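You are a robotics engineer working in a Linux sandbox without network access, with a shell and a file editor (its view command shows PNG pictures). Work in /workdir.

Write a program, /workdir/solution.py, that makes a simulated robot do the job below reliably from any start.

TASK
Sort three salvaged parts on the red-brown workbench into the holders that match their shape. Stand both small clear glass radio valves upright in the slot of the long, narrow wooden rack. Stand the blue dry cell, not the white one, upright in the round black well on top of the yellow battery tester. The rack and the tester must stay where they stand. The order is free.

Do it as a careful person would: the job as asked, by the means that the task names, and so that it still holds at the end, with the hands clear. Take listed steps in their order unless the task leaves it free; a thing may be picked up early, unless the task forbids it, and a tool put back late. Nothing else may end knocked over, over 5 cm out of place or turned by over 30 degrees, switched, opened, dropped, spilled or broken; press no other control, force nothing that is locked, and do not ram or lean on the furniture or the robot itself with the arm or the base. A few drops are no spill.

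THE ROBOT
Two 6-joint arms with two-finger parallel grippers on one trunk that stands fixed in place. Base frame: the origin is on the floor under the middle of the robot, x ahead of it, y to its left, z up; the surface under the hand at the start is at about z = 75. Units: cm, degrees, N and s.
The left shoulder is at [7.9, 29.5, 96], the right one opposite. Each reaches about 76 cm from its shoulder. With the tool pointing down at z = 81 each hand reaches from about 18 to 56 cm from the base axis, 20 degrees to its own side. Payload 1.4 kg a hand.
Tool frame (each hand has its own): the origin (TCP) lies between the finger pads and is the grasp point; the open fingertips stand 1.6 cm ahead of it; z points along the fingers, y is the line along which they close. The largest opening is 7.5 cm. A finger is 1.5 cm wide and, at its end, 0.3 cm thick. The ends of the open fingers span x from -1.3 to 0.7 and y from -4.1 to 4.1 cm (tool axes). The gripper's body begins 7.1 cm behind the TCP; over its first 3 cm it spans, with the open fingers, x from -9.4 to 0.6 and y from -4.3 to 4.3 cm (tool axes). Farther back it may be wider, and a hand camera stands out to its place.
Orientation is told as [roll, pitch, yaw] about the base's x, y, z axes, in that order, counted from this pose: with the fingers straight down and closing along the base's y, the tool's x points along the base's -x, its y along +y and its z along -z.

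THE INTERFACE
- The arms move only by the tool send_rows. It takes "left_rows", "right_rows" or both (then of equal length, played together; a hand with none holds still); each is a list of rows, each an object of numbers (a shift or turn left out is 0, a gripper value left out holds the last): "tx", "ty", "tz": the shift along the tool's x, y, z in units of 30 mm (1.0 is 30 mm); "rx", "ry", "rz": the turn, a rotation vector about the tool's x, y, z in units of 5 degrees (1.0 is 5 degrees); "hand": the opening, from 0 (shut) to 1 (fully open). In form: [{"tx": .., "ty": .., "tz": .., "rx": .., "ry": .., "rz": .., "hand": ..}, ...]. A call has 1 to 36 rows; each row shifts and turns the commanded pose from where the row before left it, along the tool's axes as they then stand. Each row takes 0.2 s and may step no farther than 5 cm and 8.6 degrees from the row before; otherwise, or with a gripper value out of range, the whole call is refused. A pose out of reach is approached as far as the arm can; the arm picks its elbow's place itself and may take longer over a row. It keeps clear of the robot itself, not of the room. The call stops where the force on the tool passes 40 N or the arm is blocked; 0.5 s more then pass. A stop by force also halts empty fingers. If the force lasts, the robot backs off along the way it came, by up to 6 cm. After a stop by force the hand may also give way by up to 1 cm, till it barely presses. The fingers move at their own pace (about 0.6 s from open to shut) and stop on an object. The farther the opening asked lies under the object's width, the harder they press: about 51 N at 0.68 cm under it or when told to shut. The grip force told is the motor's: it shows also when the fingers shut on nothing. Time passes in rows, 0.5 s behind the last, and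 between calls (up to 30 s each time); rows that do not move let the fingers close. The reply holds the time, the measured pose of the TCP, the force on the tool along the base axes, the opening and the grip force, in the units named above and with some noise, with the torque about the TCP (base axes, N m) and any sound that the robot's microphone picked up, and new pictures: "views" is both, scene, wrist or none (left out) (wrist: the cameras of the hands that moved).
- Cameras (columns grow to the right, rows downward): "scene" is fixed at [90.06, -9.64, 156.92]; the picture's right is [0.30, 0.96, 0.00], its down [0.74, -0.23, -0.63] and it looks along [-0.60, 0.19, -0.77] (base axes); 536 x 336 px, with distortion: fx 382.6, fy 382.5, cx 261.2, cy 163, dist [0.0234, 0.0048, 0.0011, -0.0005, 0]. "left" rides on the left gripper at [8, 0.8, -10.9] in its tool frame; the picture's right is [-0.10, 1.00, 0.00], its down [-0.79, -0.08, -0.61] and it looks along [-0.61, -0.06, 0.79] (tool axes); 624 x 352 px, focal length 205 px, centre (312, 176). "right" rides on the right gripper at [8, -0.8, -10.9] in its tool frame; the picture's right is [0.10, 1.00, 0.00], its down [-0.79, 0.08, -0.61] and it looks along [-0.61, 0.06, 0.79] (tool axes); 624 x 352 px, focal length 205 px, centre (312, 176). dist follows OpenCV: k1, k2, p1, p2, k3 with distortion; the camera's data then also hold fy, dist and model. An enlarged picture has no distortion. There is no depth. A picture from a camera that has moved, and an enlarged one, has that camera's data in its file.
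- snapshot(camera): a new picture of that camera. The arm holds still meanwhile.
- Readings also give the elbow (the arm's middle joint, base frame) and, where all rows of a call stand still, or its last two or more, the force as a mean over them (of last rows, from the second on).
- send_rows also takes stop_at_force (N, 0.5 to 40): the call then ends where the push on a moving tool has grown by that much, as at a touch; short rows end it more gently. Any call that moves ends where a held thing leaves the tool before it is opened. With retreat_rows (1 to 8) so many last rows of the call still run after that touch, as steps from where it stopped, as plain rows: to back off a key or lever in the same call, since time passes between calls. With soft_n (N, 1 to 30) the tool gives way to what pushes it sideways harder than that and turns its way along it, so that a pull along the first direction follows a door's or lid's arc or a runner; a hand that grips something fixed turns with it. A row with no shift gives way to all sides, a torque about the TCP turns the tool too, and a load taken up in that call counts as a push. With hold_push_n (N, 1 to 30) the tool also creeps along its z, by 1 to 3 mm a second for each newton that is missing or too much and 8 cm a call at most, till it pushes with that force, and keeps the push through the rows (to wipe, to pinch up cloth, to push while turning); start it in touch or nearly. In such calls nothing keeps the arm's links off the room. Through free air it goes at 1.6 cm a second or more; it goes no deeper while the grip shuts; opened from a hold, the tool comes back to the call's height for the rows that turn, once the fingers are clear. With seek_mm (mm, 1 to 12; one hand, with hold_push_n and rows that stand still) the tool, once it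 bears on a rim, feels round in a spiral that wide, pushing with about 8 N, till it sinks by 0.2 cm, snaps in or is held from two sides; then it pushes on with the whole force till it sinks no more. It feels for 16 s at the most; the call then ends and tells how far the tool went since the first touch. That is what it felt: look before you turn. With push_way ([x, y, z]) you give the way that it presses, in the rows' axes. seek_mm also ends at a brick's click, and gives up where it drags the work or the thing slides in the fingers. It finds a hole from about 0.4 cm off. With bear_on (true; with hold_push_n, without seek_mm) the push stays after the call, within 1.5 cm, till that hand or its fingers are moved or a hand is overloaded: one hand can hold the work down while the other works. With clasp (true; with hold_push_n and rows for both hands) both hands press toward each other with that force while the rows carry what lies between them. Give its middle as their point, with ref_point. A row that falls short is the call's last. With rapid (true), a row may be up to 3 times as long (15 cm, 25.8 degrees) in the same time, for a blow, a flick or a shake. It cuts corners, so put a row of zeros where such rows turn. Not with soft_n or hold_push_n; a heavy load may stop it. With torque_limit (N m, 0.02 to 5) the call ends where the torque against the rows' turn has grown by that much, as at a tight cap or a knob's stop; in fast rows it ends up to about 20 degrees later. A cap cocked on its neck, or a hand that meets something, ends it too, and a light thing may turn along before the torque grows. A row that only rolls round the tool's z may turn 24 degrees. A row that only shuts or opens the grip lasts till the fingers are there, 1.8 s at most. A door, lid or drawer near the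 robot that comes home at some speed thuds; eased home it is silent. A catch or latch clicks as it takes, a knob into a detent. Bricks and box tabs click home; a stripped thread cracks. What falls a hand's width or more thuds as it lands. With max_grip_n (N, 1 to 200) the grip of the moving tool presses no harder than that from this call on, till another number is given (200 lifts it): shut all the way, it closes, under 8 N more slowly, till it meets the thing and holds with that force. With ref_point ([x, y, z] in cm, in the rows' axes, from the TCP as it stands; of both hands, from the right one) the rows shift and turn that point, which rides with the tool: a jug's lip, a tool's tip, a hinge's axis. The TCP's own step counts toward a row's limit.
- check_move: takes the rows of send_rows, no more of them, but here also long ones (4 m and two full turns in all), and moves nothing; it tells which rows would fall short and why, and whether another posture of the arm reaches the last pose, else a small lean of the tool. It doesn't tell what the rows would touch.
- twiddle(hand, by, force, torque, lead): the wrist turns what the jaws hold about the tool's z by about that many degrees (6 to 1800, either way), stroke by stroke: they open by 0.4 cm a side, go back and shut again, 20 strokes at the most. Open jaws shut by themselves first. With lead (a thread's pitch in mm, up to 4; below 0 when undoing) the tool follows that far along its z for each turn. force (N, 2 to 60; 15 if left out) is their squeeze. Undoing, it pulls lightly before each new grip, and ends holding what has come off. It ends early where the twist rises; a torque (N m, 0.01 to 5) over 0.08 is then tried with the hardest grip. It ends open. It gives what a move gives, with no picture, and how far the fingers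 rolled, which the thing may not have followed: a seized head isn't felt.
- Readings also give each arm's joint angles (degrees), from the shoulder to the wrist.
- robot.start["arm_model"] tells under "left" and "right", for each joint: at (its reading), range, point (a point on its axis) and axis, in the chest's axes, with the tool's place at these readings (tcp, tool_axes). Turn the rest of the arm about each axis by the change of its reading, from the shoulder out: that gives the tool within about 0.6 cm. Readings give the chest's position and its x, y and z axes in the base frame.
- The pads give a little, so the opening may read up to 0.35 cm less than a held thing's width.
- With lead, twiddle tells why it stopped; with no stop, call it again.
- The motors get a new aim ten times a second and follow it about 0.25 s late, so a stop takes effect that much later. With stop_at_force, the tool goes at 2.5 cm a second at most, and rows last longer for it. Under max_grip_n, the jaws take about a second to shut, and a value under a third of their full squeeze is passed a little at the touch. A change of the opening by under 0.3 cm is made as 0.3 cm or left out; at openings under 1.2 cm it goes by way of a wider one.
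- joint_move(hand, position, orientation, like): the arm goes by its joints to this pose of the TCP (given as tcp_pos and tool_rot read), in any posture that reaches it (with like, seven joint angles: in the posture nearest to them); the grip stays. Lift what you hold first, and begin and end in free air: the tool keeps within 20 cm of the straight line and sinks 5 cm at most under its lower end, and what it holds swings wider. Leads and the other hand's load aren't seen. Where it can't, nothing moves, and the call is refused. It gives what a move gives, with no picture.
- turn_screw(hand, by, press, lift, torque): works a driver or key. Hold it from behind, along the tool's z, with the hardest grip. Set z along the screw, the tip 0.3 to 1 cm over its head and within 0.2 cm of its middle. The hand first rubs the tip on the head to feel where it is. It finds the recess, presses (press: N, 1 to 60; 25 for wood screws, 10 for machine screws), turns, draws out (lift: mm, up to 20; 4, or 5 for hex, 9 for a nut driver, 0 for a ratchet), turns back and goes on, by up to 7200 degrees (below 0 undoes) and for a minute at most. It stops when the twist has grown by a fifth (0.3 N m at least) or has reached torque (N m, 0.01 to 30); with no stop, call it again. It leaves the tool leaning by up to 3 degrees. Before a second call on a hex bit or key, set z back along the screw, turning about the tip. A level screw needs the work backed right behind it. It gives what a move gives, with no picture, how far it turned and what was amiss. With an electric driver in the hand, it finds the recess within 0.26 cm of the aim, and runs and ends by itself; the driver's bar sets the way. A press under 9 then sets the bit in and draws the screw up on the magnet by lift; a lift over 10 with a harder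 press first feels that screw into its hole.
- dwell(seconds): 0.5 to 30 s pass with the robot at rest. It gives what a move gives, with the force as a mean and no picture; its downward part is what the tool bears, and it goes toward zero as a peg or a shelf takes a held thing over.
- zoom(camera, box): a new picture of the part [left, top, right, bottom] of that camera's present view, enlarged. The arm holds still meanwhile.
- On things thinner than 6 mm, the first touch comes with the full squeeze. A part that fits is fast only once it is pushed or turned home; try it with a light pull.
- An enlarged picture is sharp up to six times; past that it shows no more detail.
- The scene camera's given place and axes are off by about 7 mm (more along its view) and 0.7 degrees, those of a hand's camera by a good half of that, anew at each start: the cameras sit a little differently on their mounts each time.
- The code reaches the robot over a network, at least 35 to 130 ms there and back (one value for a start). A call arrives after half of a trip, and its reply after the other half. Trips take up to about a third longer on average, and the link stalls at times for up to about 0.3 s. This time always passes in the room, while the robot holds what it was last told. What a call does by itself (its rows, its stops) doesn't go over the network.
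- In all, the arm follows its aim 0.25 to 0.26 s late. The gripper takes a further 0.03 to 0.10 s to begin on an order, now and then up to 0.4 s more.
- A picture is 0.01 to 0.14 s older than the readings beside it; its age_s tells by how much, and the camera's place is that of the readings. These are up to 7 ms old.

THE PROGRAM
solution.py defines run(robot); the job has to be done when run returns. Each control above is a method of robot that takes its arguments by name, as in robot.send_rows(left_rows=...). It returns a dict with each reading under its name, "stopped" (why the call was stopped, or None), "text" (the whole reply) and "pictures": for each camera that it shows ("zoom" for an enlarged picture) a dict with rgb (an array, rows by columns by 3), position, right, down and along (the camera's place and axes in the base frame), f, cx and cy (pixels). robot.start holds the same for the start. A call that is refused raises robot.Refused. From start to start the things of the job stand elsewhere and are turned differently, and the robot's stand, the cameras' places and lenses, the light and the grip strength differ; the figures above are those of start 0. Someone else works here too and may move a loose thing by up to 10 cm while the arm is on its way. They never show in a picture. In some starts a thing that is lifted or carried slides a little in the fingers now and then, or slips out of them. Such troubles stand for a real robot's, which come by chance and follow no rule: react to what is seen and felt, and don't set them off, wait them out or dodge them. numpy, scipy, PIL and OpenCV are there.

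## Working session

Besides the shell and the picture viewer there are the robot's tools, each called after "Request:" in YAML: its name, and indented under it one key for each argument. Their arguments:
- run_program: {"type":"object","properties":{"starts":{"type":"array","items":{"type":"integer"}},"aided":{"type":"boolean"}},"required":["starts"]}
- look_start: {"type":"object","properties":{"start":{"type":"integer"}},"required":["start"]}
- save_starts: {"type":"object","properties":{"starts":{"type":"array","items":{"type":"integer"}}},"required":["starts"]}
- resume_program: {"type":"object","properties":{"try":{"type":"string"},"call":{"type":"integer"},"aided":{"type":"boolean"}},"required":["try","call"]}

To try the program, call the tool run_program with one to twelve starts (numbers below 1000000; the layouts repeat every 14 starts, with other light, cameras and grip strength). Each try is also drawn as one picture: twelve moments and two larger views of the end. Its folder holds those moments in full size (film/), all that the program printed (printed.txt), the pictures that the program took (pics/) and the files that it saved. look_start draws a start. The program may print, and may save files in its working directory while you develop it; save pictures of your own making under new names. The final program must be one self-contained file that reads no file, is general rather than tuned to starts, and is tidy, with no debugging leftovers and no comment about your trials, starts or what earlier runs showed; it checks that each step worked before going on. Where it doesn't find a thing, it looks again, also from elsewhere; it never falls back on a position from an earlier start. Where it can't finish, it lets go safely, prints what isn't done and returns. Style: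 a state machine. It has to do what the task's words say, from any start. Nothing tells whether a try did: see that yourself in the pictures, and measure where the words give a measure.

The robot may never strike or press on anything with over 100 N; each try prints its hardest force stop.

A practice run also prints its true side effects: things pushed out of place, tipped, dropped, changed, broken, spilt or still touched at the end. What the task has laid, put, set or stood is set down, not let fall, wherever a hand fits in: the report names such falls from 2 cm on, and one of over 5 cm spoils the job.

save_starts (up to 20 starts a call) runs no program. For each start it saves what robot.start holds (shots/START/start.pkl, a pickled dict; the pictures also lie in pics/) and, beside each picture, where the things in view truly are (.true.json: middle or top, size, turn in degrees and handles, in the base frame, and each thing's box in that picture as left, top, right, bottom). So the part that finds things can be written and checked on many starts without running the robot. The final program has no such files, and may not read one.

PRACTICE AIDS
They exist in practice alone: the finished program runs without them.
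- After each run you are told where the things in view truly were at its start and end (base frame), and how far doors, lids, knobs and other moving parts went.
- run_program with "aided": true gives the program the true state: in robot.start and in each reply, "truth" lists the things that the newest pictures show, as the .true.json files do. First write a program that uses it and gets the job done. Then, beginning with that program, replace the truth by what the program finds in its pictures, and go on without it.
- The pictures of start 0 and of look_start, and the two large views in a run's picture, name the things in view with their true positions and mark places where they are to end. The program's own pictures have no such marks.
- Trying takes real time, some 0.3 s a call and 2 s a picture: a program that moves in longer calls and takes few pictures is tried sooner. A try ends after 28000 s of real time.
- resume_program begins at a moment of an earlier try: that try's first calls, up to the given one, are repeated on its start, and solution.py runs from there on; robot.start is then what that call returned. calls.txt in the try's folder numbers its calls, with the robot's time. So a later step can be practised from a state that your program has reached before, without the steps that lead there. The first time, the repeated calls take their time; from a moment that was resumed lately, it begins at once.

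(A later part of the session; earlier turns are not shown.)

View /workdir/runs/022_start103/film.png

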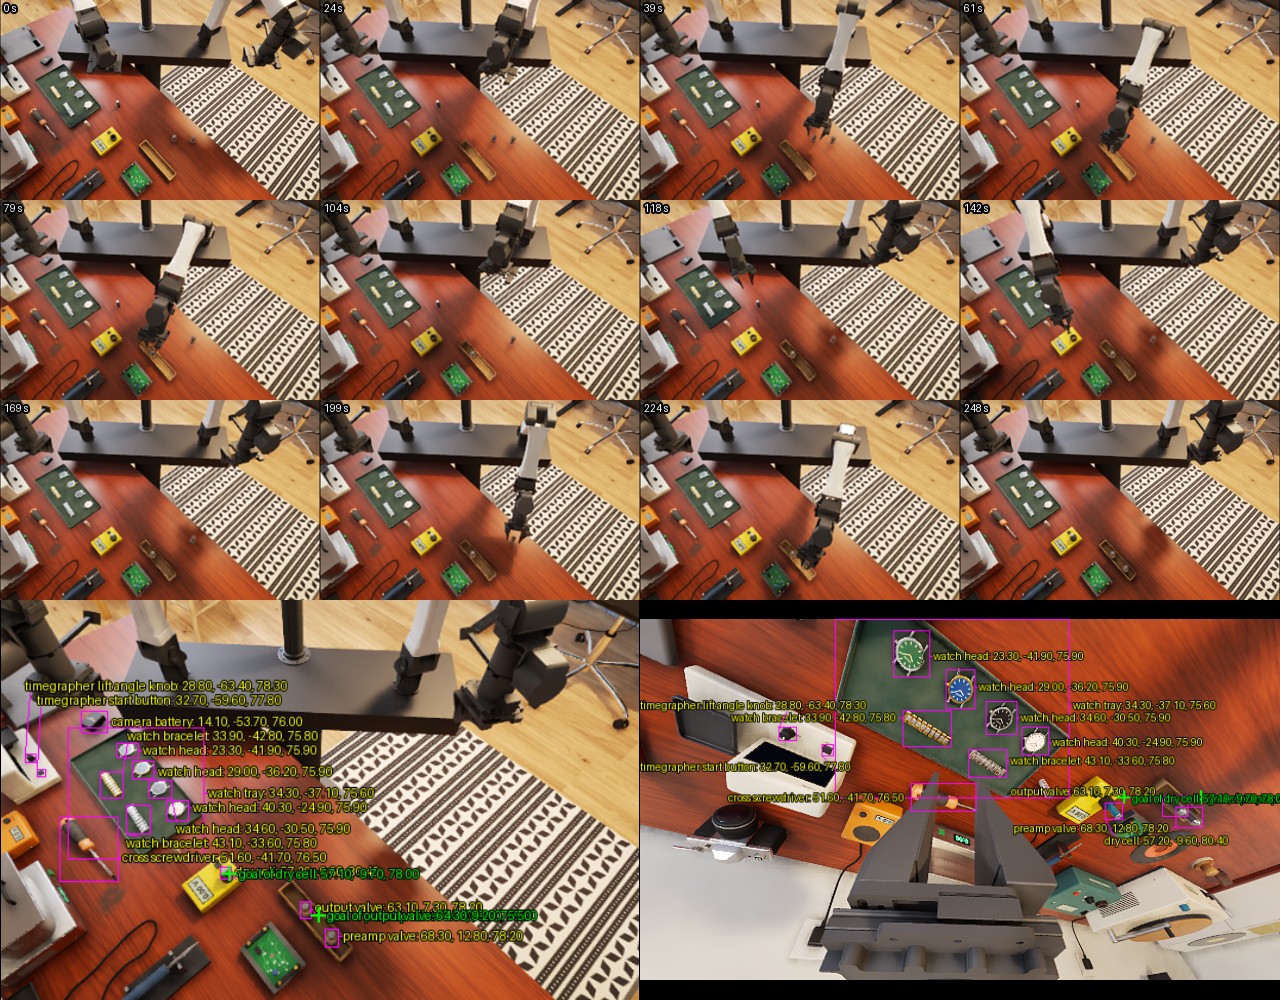

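```bash
cd /workdir; head -c 1500 runs/022_start107/calls.txt; echo; echo ...; grep -n -i "grip\|hand" runs/022_start107/calls.txt | head -30 | cut -c1-220; for d in runs/022_*; do cmp -s $d/solution.py solution.py && echo -n "same "; done; echo; sed -n '/^class State/,$p' solution.py
```

```text
1 4.2 s send_rows
2 8.8 s send_rows
3 9.0 s zoom
4 9.1 s zoom
5 9.3 s zoom
6 9.4 s zoom
7 9.5 s zoom
8 9.7 s zoom
9 9.8 s zoom
10 10.0 s zoom
11 17.2 s zoom
12 17.8 s zoom
13 18.6 s zoom
14 18.8 s zoom
15 19.5 s zoom
16 28.7 s send_rows
17 30.7 s send_rows
18 30.8 s zoom
19 31.1 s zoom
20 35.9 s send_rows
21 36.0 s zoom
22 38.2 s send_rows
23 38.3 s zoom
24 40.5 s send_rows
25 40.6 s zoom
26 43.7 s send_rows
27 45.6 s send_rows
28 47.8 s send_rows
29 48.0 s zoom
30 52.8 s send_rows
31 52.9 s zoom
32 53.2 s zoom
33 58.6 s send_rows
34 58.7 s zoom
35 59.1 s zoom
36 60.6 s send_rows
37 60.7 s zoom
38 61.0 s zoom
39 62.6 s send_rows
40 62.7 s zoom
41 63.1 s zoom
42 64.6 s send_rows
43 64.8 s zoom
44 65.1 s zoom
45 66.5 s send_rows
46 66.6 s zoom
47 66.9 s zoom
48 68.5 s send_rows
49 68.6 s zoom
50 68.8 s zoom
51 70.1 s send_rows
52 70.2 s zoom
53 70.4 s zoom
54 71.7 s send_rows
55 71.9 s zoom
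56 72.0 s zoom
57 73.4 s send_rows
58 73.5 s zoom
59 73.7 s zoom
60 75.0 s send_rows
61 75.1 s zoom
62 75.3 s zoom
63 76.4 s send_rows
64 78.3 s send_rows
65 80.7 s send_rows
66 80.9 s zoom
67 83.0 s send_rows
68 86.6 s send_rows
69 86.8 s zoom
70 86.9 s zoom
71 87.0 s zoom
72 87.2 s zoom
73 87.3 s zoom
74 87.5 s zoom
75 87.6 s zoom
76 87.8 s zoom
77 96.0 s zoom
78 96.7 s zoom
79 97.6 s zoom
80 98.4 s zoom
81 107.1 s send_rows
82 110.9 s send_rows
83 111.1 s zoom
84 115.5 s send_rows
85 115.7 s zoom
86 117.6 s send_rows
87 117.8 s zoom
88 119.5 s send_rows
89 119.6 s zoom
90 121.0 s send_row
...
same same same same same same same same same same same same 
class State(Enum):
    SURVEY = auto()
    SEARCH = auto()
    PLAN = auto()
    APPROACH = auto()
    STRADDLE = auto()
    GRASP = auto()
    CARRY = auto()
    HOVER = auto()
    ALIGN = auto()
    SINK = auto()
    BACK_OFF = auto()
    PUT_BACK = auto()
    RELEASE = auto()
    CHECK = auto()
    FINISH = auto()
    END = auto()


class Job:
    """Each state is the method of its name, which returns the state that follows."""

    def __init__(self, robot):
        self.robot = robot
        self.arms = [Arm(robot, side) for side in ("left", "right")]
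        self.scene = Camera(robot, "scene")
        places = grid(np.arange(14, 84, BLOCK), span(64, BLOCK), [BENCH_Z])
        self.places = places[np.min([norm((places - arm.linkage.base)[:, :2]) for arm in self.arms], 0) < 76]
        self.bare = self.places[:0]
        self.holders, self.loose, self.bystanders = [], [], []
        self.phantoms = []  # things that a hand camera did not find where they were thought to be
        self.made = []  # moves that ended in a holder
        self.shunned, self.setbacks, self.dead_ends = [], 0, 0
        self.move = self.seen = self.load = self.descent = self.refuges = None

    def run(self):
        state = State.SURVEY
        while state is not State.END:
            try:
                state = getattr(self, state.name.lower())()
            except self.robot.Refused as refusal:
                print(f"The robot refused a step in {state.name}: {refusal}")
                state = self.setback() if self.setbacks < 2 * MOST_SETBACKS else State.END
        for kind, holder in HOLDER_OF.items():
            if self.undone(kind):
                print(f"Not done: {self.undone(kind)} x {kind.name} not seen standing in the {holder.name}.")

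    def setback(self, pose=None):
        """Count a step that failed, shun its pose from now on, and go on from a safe state."""
        self.setbacks += 1
        if pose is not None:
            self.shunned.append((self.move.arm, pose))
        if self.load and self.load.present():
            return State.PUT_BACK
        return State.RELEASE if self.descent else State.SURVEY

    # ---- finding things and planning

    def undone(self, kind):
        return WANTED[kind] - sum(move.confirmed and move.part.kind is kind for move in self.made)

    def missing(self, kind):
        return self.undone(kind) - sum(thing.kind is kind for thing in self.holders + self.loose)

    def lacking(self, kinds):
        return [kind for kind in kinds if self.missing(kind) > 0]

    def placed(self):
        return [move.result() for move in self.made]

    def planner(self):
        things = self.holders + self.loose + self.placed() + self.bystanders
        return Planner(self.arms, things, self.bare, self.shunned)

    def park(self, but=None):
        for arm in self.arms:
            if arm is not but:
                arm.park()

    def find(self, kind, camera, view, count):
        """Things of a kind that are no phantoms; a part must also stand apart from the others."""
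        known = [thing.pose.p for thing in self.phantoms if thing.kind is kind]
        if kind not in HOLDER_OF.values():
            known += [point for thing in self.holders + self.loose for point in thing.tops()]
        return recognise(kind, camera, view, self.places, count, known)

    def take_stock(self, camera, holder_kinds):
        """Add what a camera shows of these holders, and of the parts that are still missing."""
        view = camera.overview(self.places)
        for holder in (holder for kind in holder_kinds for holder in self.find(kind, camera, view, 1)):
            if camera is not self.scene:
                self.tie_in(holder)
            self.adopt(holder)
        for kind in self.lacking(HOLDER_OF):
            self.loose += self.find(kind, camera, view, self.missing(kind))
        return view

    def adopt(self, holder):
        """Go by a holder's newest pose; if it was moved, the parts in it went along."""
        self.holders = [other for other in self.holders if other.kind is not holder.kind] + [holder]
        for move in (move for move in self.made if move.holder.kind is holder.kind):
            move.seat[0] *= np.sign(move.holder.pose.R[:, 0] @ holder.pose.R[:, 0])
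            move.holder = holder

    def tie_in(self, holder):
        """Place a holder that a hand camera found as the scene camera places its neighbours."""
        kind = holder.kind
        view = self.scene.look(holder.pose(kind.hull(4.0)))
        match = view.seek(kind.shape, holder.pose, 4.0, grid([0], [0], [-4, 0, 4]), [3, 3, 0.4])
        if match.score > 0.7 * kind.least_score:
            ray = match.pose.p - view.camera.p
            holder.pose = levelled(match.pose.shifted(ray * (kind.level - match.pose.p[2]) / ray[2]), kind.level)

    def refute(self, thing, pose):
        """Give up a thing that the hand camera did not find on its way to this pose."""
        self.phantoms.append(thing)
        self.holders = [holder for holder in self.holders if holder is not thing]
        return self.setback(pose)

    def survey(self):
        """Find the holders and the loose parts afresh with the scene camera."""
        self.load, self.loose = None, []
        if self.setbacks > MOST_SETBACKS or not any(self.undone(kind) for kind in HOLDER_OF):
            return State.FINISH
        self.park()
        view = self.take_stock(self.scene, [holder for kind, holder in HOLDER_OF.items() if self.undone(kind)])
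        self.bystanders = self.find(WHITE_CELL, self.scene, view, 1)
        shown = self.places[view.inside(view.project(self.places), 40)]
        self.bare = shown[[is_bare(view, place) for place in shown]]
        return State.SEARCH if self.lacking(WANTED) else State.PLAN

    def search(self):
        """Look over the bench with the hand cameras for what the scene camera missed."""
        for bearing, arm in product((-25, 15, -60), self.arms):
            if self.lacking(WANTED):
                self.park(but=arm)
                yaw = bearing * arm.sign
                arm.travel(Pose(arm.linkage.base + turn(yaw * UP) @ [35, 0, 1], tool_rotation(yaw, 22)),
                           opening=FULL_OPENING, step=2.0, rest=10)
                self.take_stock(arm, self.lacking(HOLDER_OF.values()))
        return State.PLAN

    def plan(self):
        """Choose the next move. A seat is free again once its part has turned up elsewhere.
        With no move left, the phantoms get another chance."""
        self.made = [move for move in self.made if move.confirmed or self.missing(move.part.kind) > 0]
        self.move = self.planner().best(self.loose)
        if self.move.cost < np.inf:
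            return State.APPROACH
        self.phantoms, self.dead_ends = [], self.dead_ends + 1
        return State.SURVEY if self.dead_ends < MOST_DEAD_ENDS else State.FINISH

    # ---- taking a part

    def approach(self):
        """Bring the hand camera to the part and find it, telling it from a twin nearby."""
        arm, part = self.move.arm, self.move.part
        self.park(but=arm)
        goal = lookout(arm, self.move.pick, part, CRUISE_Z)
        if not arm.travel(goal, opening=2 * part.kind.radius + SPARE_OPENING, rest=8):
            return self.setback(self.move.pick)
        arm.calibrate()
        self.seen = sight(arm, part.kind, part.pose, 4.0)
        for twin in self.loose + self.placed() + self.bystanders:
            offset = part.pose.p - twin.pose.p
            if twin.kind.shape is part.kind.shape and 0 < norm(offset) < 11:
                suspect = self.seen or sight(arm, twin.kind, twin.pose, 4.0)
                if suspect and norm(suspect.p - twin.pose.p) < 5:
                    self.seen = sight(arm, part.kind, suspect.shifted(offset), 1.5) or self.seen
        return State.STRADDLE if self.seen else self.refute(part, self.move.pick)

    def straddle(self):
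        """Steer the open fingers down along the part till its grip point lies between them."""
        arm, kind, pick = self.move.arm, self.move.part.kind, self.move.pick
        moved = arm.descend(Pose(self.seen((kind.height + 2.6) * UP), pick.R))
        for step in range(10):
            self.seen = sight(arm, kind, self.seen, 1.0 if step else 2.0) if moved else None
            if not self.seen:
                break
            offset = self.seen(kind.grip_height * UP) - arm.pose.p
            aside, along = offset @ arm.pose.R[:, 1], offset @ self.seen.axis
            if max(abs(aside) / 0.13, abs(along) / 0.22, norm(offset) / 0.35) < (1 if step < 7 else 1.7):
                return State.GRASP
            across = offset - along * self.seen.axis
            descent = max(along, -2.2 if norm(across) < 0.7 else 0)
            moved = arm.nudge(arm.pose.p, across + descent * self.seen.axis, pick.R)
        return self.setback(pick)

    def grasp(self):
        """Close the fingers; let go again if they missed, or if the hand sagged down the part."""
        arm, part = self.move.arm, self.move.part
        height = arm.pose.p[2]
        arm.grip(0, max_grip_n=GRIP_FORCE)
        load = Load(arm, part.kind, self.seen)
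        if not load.present() or arm.pose.p[2] < height - 0.7:
            arm.grip(2 * part.kind.radius + SPARE_OPENING)
            return self.setback(self.move.pick)
        self.load, self.refuges = load, iter([self.seen.p, *self.planner().spots(part.pose.p)[:2]])
        return State.CARRY

    # ---- carrying it and setting it down

    def carry(self):
        """Lift the part over all that stands, bring it to the holder and find that."""
        move, load, arm = self.move, self.load, self.move.arm
        route = np.linspace(move.pick.p, move.place.p, 20)[:, :2]
        tops = [top for thing in self.placed() for x, y, _, top in thing.posts() if norm(route - (x, y)).min() < 16]
        floor = max(tops + [BENCH_Z + VALVE.height]) + 2.8 + max(self.seen.p[2] - BENCH_Z, 0)
        if not (arm.nudge(arm.pose.p, UP, move.pick.R) and arm.rise(floor + load.kind.grip_height) and load.present()):
            return self.setback()
        load.watch()
        for higher in (0, 4):
            height = floor + higher + max(arm.pose.p[2] - load.pose.p[2], load.kind.grip_height)
            if not (arm.travel(lookout(arm, move.place, move.holder, height), rest=8) and load.present()):
                return self.setback(move.place if load.present() else None)
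            load.watch()
            kind, pose = move.holder.kind, move.holder.pose
            if kind is BARE_SPOT:
                pose = pose.shifted(self.seen.p - move.part.pose.p)
            else:
                pose = sight(arm, kind, pose, 4.0 + higher / 2, load.blind_spots())
            if pose:
                self.descent = Descent(load, Thing(kind, pose), move.seat, move.place.R)
                return State.HOVER
        return self.refute(move.holder, move.place)

    def proceed(self, went_well, state):
        return state if went_well else self.setback(self.move.place)

    def hover(self):
        """Hold the part upright over its seat."""
        return self.proceed(self.descent.hover(), State.SINK if self.descent.kind is BARE_SPOT else State.ALIGN)

    def align(self):
        """Bring its foot to just over the rim and centre it there."""
        d = self.descent
        if d.height > GATE + 0.25 and not d.blocked:
            return self.proceed(d.step(min(d.height - GATE, 1.0), centre=True), State.ALIGN)
        if norm(d.miss) < d.kind.tolerance or d.entered:
            return State.SINK
        if d.height < CLEAR or d.blocked:
            return State.BACK_OFF
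        return self.proceed(d.step(min(d.height - GATE + 0.1, 0.0), centre=True), State.ALIGN)

    def sink(self):
        """Lower it step by step till it bears on something."""
        d = self.descent
        if d.seated:
            return State.RELEASE
        if d.kind is BARE_SPOT:
            return self.proceed(d.height > -2.5 and d.step(0.45, centre=d.height > 1.5), State.SINK)
        if d.blocked or not d.entered and norm(d.miss) > 2 * d.kind.tolerance:
            return State.BACK_OFF
        if d.entered:
            drop = 0.55 if d.height + d.kind.depth > 0.5 else 0.35
            centre = norm(d.miss) > 1.3 * d.kind.tolerance and d.pressed < 0.2
        else:
            drop, centre = max(d.height, 0.1) + 0.3, d.height > CLEAR
        return self.proceed(d.step(drop, centre), State.SINK)

    def back_off(self):
        """Lift it straight off the rim for another try."""
        d = self.descent
        if d.blocked and abs(d.height) < 0.4 and norm(d.miss) < 2 * d.kind.tolerance:
            d.learn_from_rim()
        return self.proceed(d.step(-max(GATE - d.height, 0.3) - 1.3 * d.pressed, centre=False), State.ALIGN)

    def put_back(self):
        """Head for the bench: where the part was taken from, else another bare spot.
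        When none of them will do, retrace the grasp."""
        arm, pick, refuge = self.move.arm, self.move.pick, next(self.refuges, None)
        spot = self.seen.p if refuge is None else refuge
        rotation = turn((arm.linkage.bearing(spot) - arm.linkage.bearing(self.seen.p)) * UP) @ pick.R
        self.descent = Descent(self.load, Thing(BARE_SPOT, Pose(spot)), np.zeros(3), rotation)
        arm.rise(CRUISE_Z + 1)
        if refuge is None:
            arm.descend(Pose(spot + self.load.kind.grip_height * UP, rotation))
        return State.RELEASE if refuge is None else State.HOVER

    def release(self):
        """Ease off, open the fingers and draw them up off the part."""
        d, arm = self.descent, self.move.arm
        self.seen = self.load.pose
        arm.send([arm.pose.shifted(0.8 * d.pressed * UP)] * 2)
        arm.grip(2 * self.load.kind.radius + 1.2)
        self.load = self.descent = None
        arm.travel(arm.pose.shifted(4.2 * UP))
        if d.kind is BARE_SPOT:
            return State.SURVEY
        self.move.seat = d.holder.inverse()(self.seen.p) * [1, 0, 0] + d.kind.floor * UP
        self.made.append(self.move)
        return State.CHECK

    # ---- checking and ending

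    def inspect(self, move):
        """Whether a part stands in its seat, by the scene camera or else by a hand camera."""
        part, depth = move.result(), move.holder.kind.depth
        self.park()
        if stands(self.scene, part.kind, part.pose, 2.0, depth):
            return True
        move.arm.travel(lookout(move.arm, move.place, move.holder, CRUISE_Z + 1), opening=FULL_OPENING, rest=8)
        holder = sight(move.arm, move.holder.kind, move.holder.pose, 4.0)
        return bool(holder) and stands(move.arm, part.kind, Pose(holder(move.seat)), 1.5, depth)

    def check(self):
        """See that the part just set stands in its seat; after the last one, that all still do."""
        move = self.move
        move.confirmed = stands(move.arm, move.part.kind, self.seen, 1.0, move.holder.kind.depth) or self.inspect(move)
        if len(self.made) == sum(WANTED[kind] for kind in HOLDER_OF):
            for earlier in self.made[:-1]:
                earlier.confirmed = self.inspect(earlier)
        return State.SURVEY if move.confirmed else self.setback(move.place)

    def finish(self):
        self.park()
        return State.END


def run(robot):
    Job(robot).run()
```

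```bash
cd /workdir; python3 - <<'E'
import glob,itertools
for d in sorted(glob.glob('runs/022_*')):
    L=[l.split() for l in open(d+'/calls.txt') if l.strip()]
    out=[]
    for k,g in itertools.groupby(L,key=lambda l:l[3]):
        g=list(g)
        if k=='zoom' and len(g)>=8: out.append((g[0][1],len(g)))
    print(d,len(out),out,'moves',sum(l[3]=='send_rows' for l in L))
E
```

```text
runs/022_start100 3 [('7.4', 14), ('80.3', 13), ('148.1', 11)] moves 72
runs/022_start101 3 [('6.5', 14), ('81.7', 13), ('150.9', 11)] moves 74
runs/022_start102 3 [('7.2', 17), ('84.9', 16), ('159.2', 14)] moves 79
runs/022_start103 3 [('6.3', 17), ('85.1', 16), ('169.0', 15)] moves 78
runs/022_start104 3 [('5.0', 14), ('81.3', 13), ('154.2', 11)] moves 81
runs/022_start105 3 [('6.0', 14), ('79.0', 13), ('157.9', 11)] moves 75
runs/022_start106 3 [('6.0', 14), ('95.9', 13), ('171.5', 11)] moves 79
runs/022_start107 4 [('9.0', 13), ('86.8', 12), ('171.7', 10), ('248.5', 10)] moves 101
runs/022_start108 6 [('6.2', 12), ('23.1', 10), ('95.9', 12), ('114.0', 13), ('183.4', 10), ('198.7', 10)] moves 82
runs/022_start109 3 [('7.4', 14), ('79.7', 13), ('165.2', 11)] moves 86
runs/022_start110 3 [('8.7', 14), ('83.9', 12), ('186.1', 11)] moves 85
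runs/022_start111 3 [('4.7', 15), ('76.1', 14), ('158.0', 12)] moves 84
```

View /workdir/runs/022_start107/film.png

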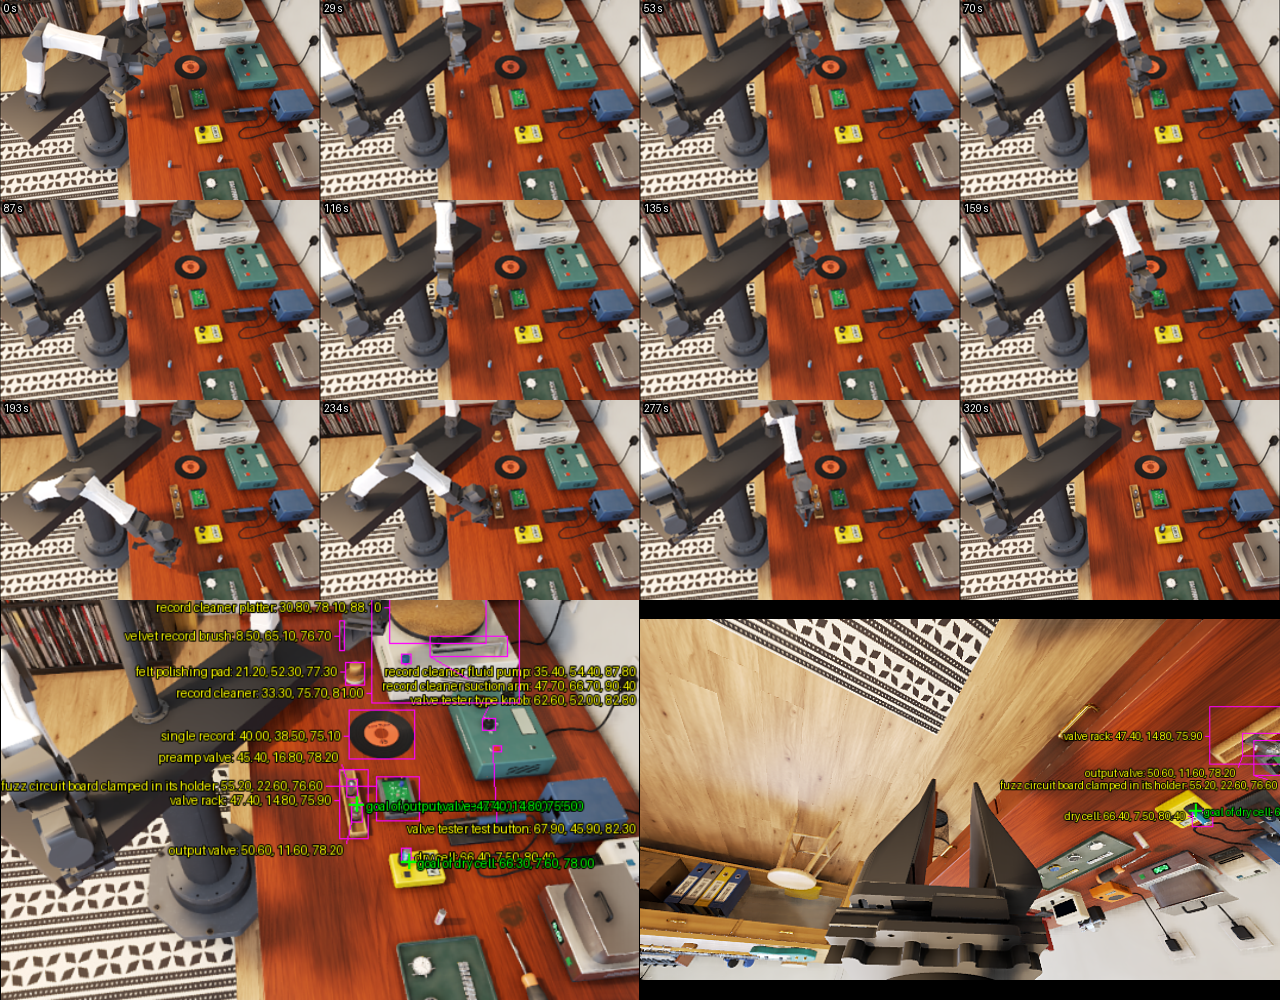

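View /workdir/runs/022_start108/film.png

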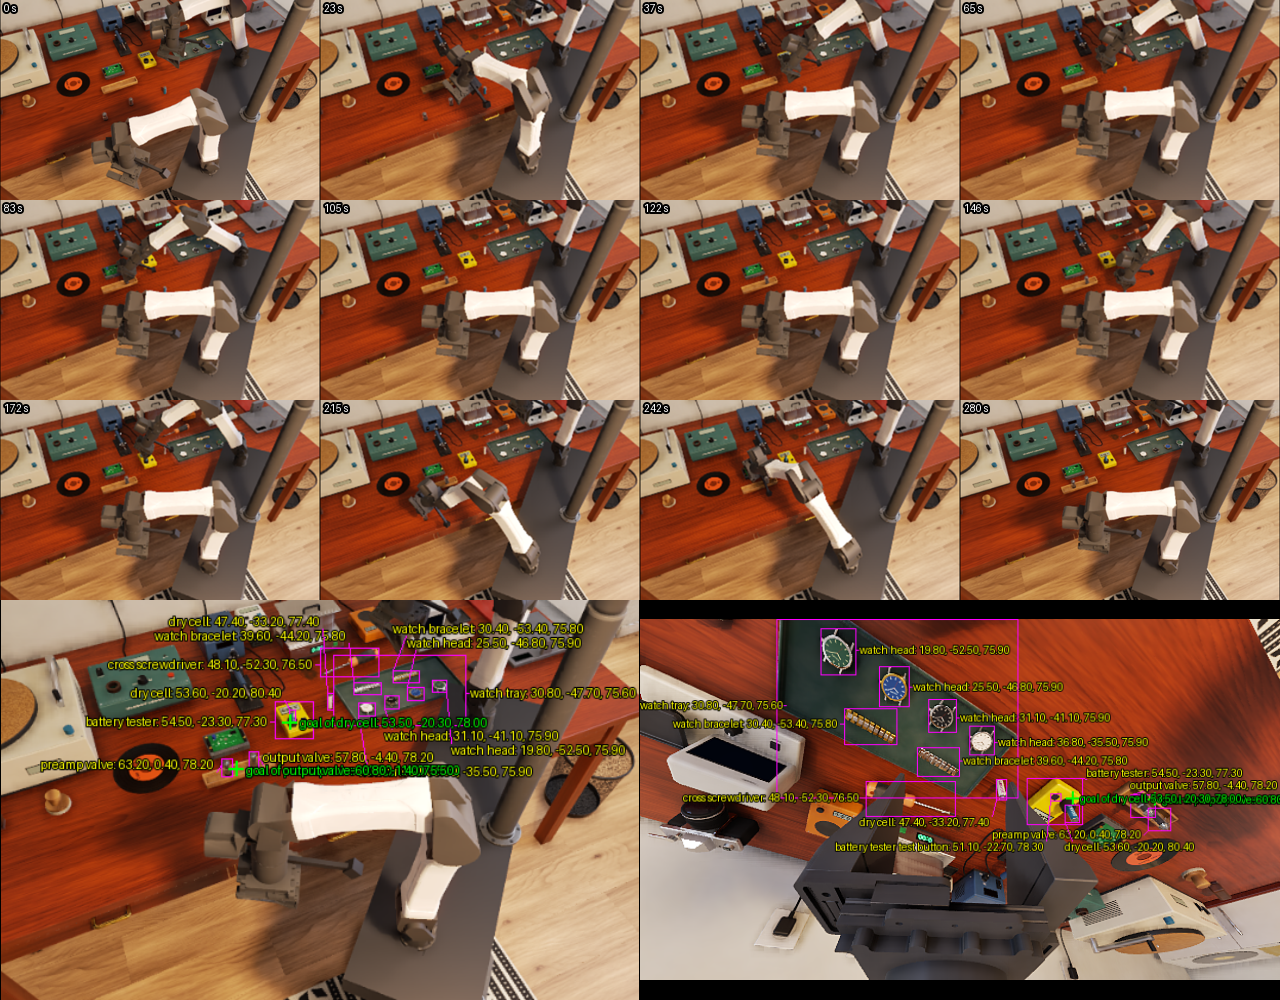

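```bash
cd /workdir; sed -n 1,45p runs/022_start108/calls.txt | tr '\n' ';'; echo; ls runs/022_start108/pics | head -60 | tr '\n' ' '
```

```text
1 1.8 s send_rows;2 6.1 s send_rows;3 6.2 s zoom;4 6.2 s zoom;5 6.3 s zoom;6 6.3 s zoom;7 6.4 s zoom;8 6.4 s zoom;9 6.5 s zoom;10 6.5 s zoom;11 14.5 s zoom;12 15.1 s zoom;13 16.4 s zoom;14 16.9 s zoom;15 23.1 s send_rows;16 23.1 s zoom;17 23.3 s zoom;18 23.3 s zoom;19 23.4 s zoom;20 23.4 s zoom;21 23.5 s zoom;22 25.0 s zoom;23 25.1 s zoom;24 25.2 s zoom;25 25.2 s zoom;26 29.6 s send_rows;27 37.3 s send_rows;28 40.3 s send_rows;29 40.4 s zoom;30 40.5 s zoom;31 46.8 s send_rows;32 46.9 s zoom;33 48.7 s send_rows;34 48.8 s zoom;35 50.4 s send_rows;36 50.5 s zoom;37 51.7 s send_rows;38 51.8 s zoom;39 54.8 s send_rows;40 56.8 s send_rows;41 58.5 s send_rows;42 58.6 s zoom;43 65.3 s send_rows;44 65.4 s zoom;45 65.6 s zoom;
000_left.json 000_left.png 000_right.json 000_right.png 000_scene.json 000_scene.png 004_zoom.json 004_zoom.png 005_zoom.json 005_zoom.png 006_zoom.json 006_zoom.png 007_zoom.json 007_zoom.png 008_zoom.json 008_zoom.png 009_zoom.json 009_zoom.png 010_zoom.json 010_zoom.png 011_zoom.json 011_zoom.png 012_zoom.json 012_zoom.png 014_zoom.json 014_zoom.png 015_zoom.json 015_zoom.png 016_zoom.json 016_zoom.png 019_zoom.json 019_zoom.png 020_zoom.json 020_zoom.png 021_zoom.json 021_zoom.png 022_zoom.json 022_zoom.png 023_zoom.json 023_zoom.png 024_zoom.json 024_zoom.png 025_zoom.json 025_zoom.png 026_zoom.json 026_zoom.png 027_zoom.json 027_zoom.png 028_zoom.json 028_zoom.png 034_zoom.json 034_zoom.png 035_zoom.json 035_zoom.png 038_zoom.json 038_zoom.png 040_zoom.json 040_zoom.png 042_zoom.json 042_zoom.png 
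```

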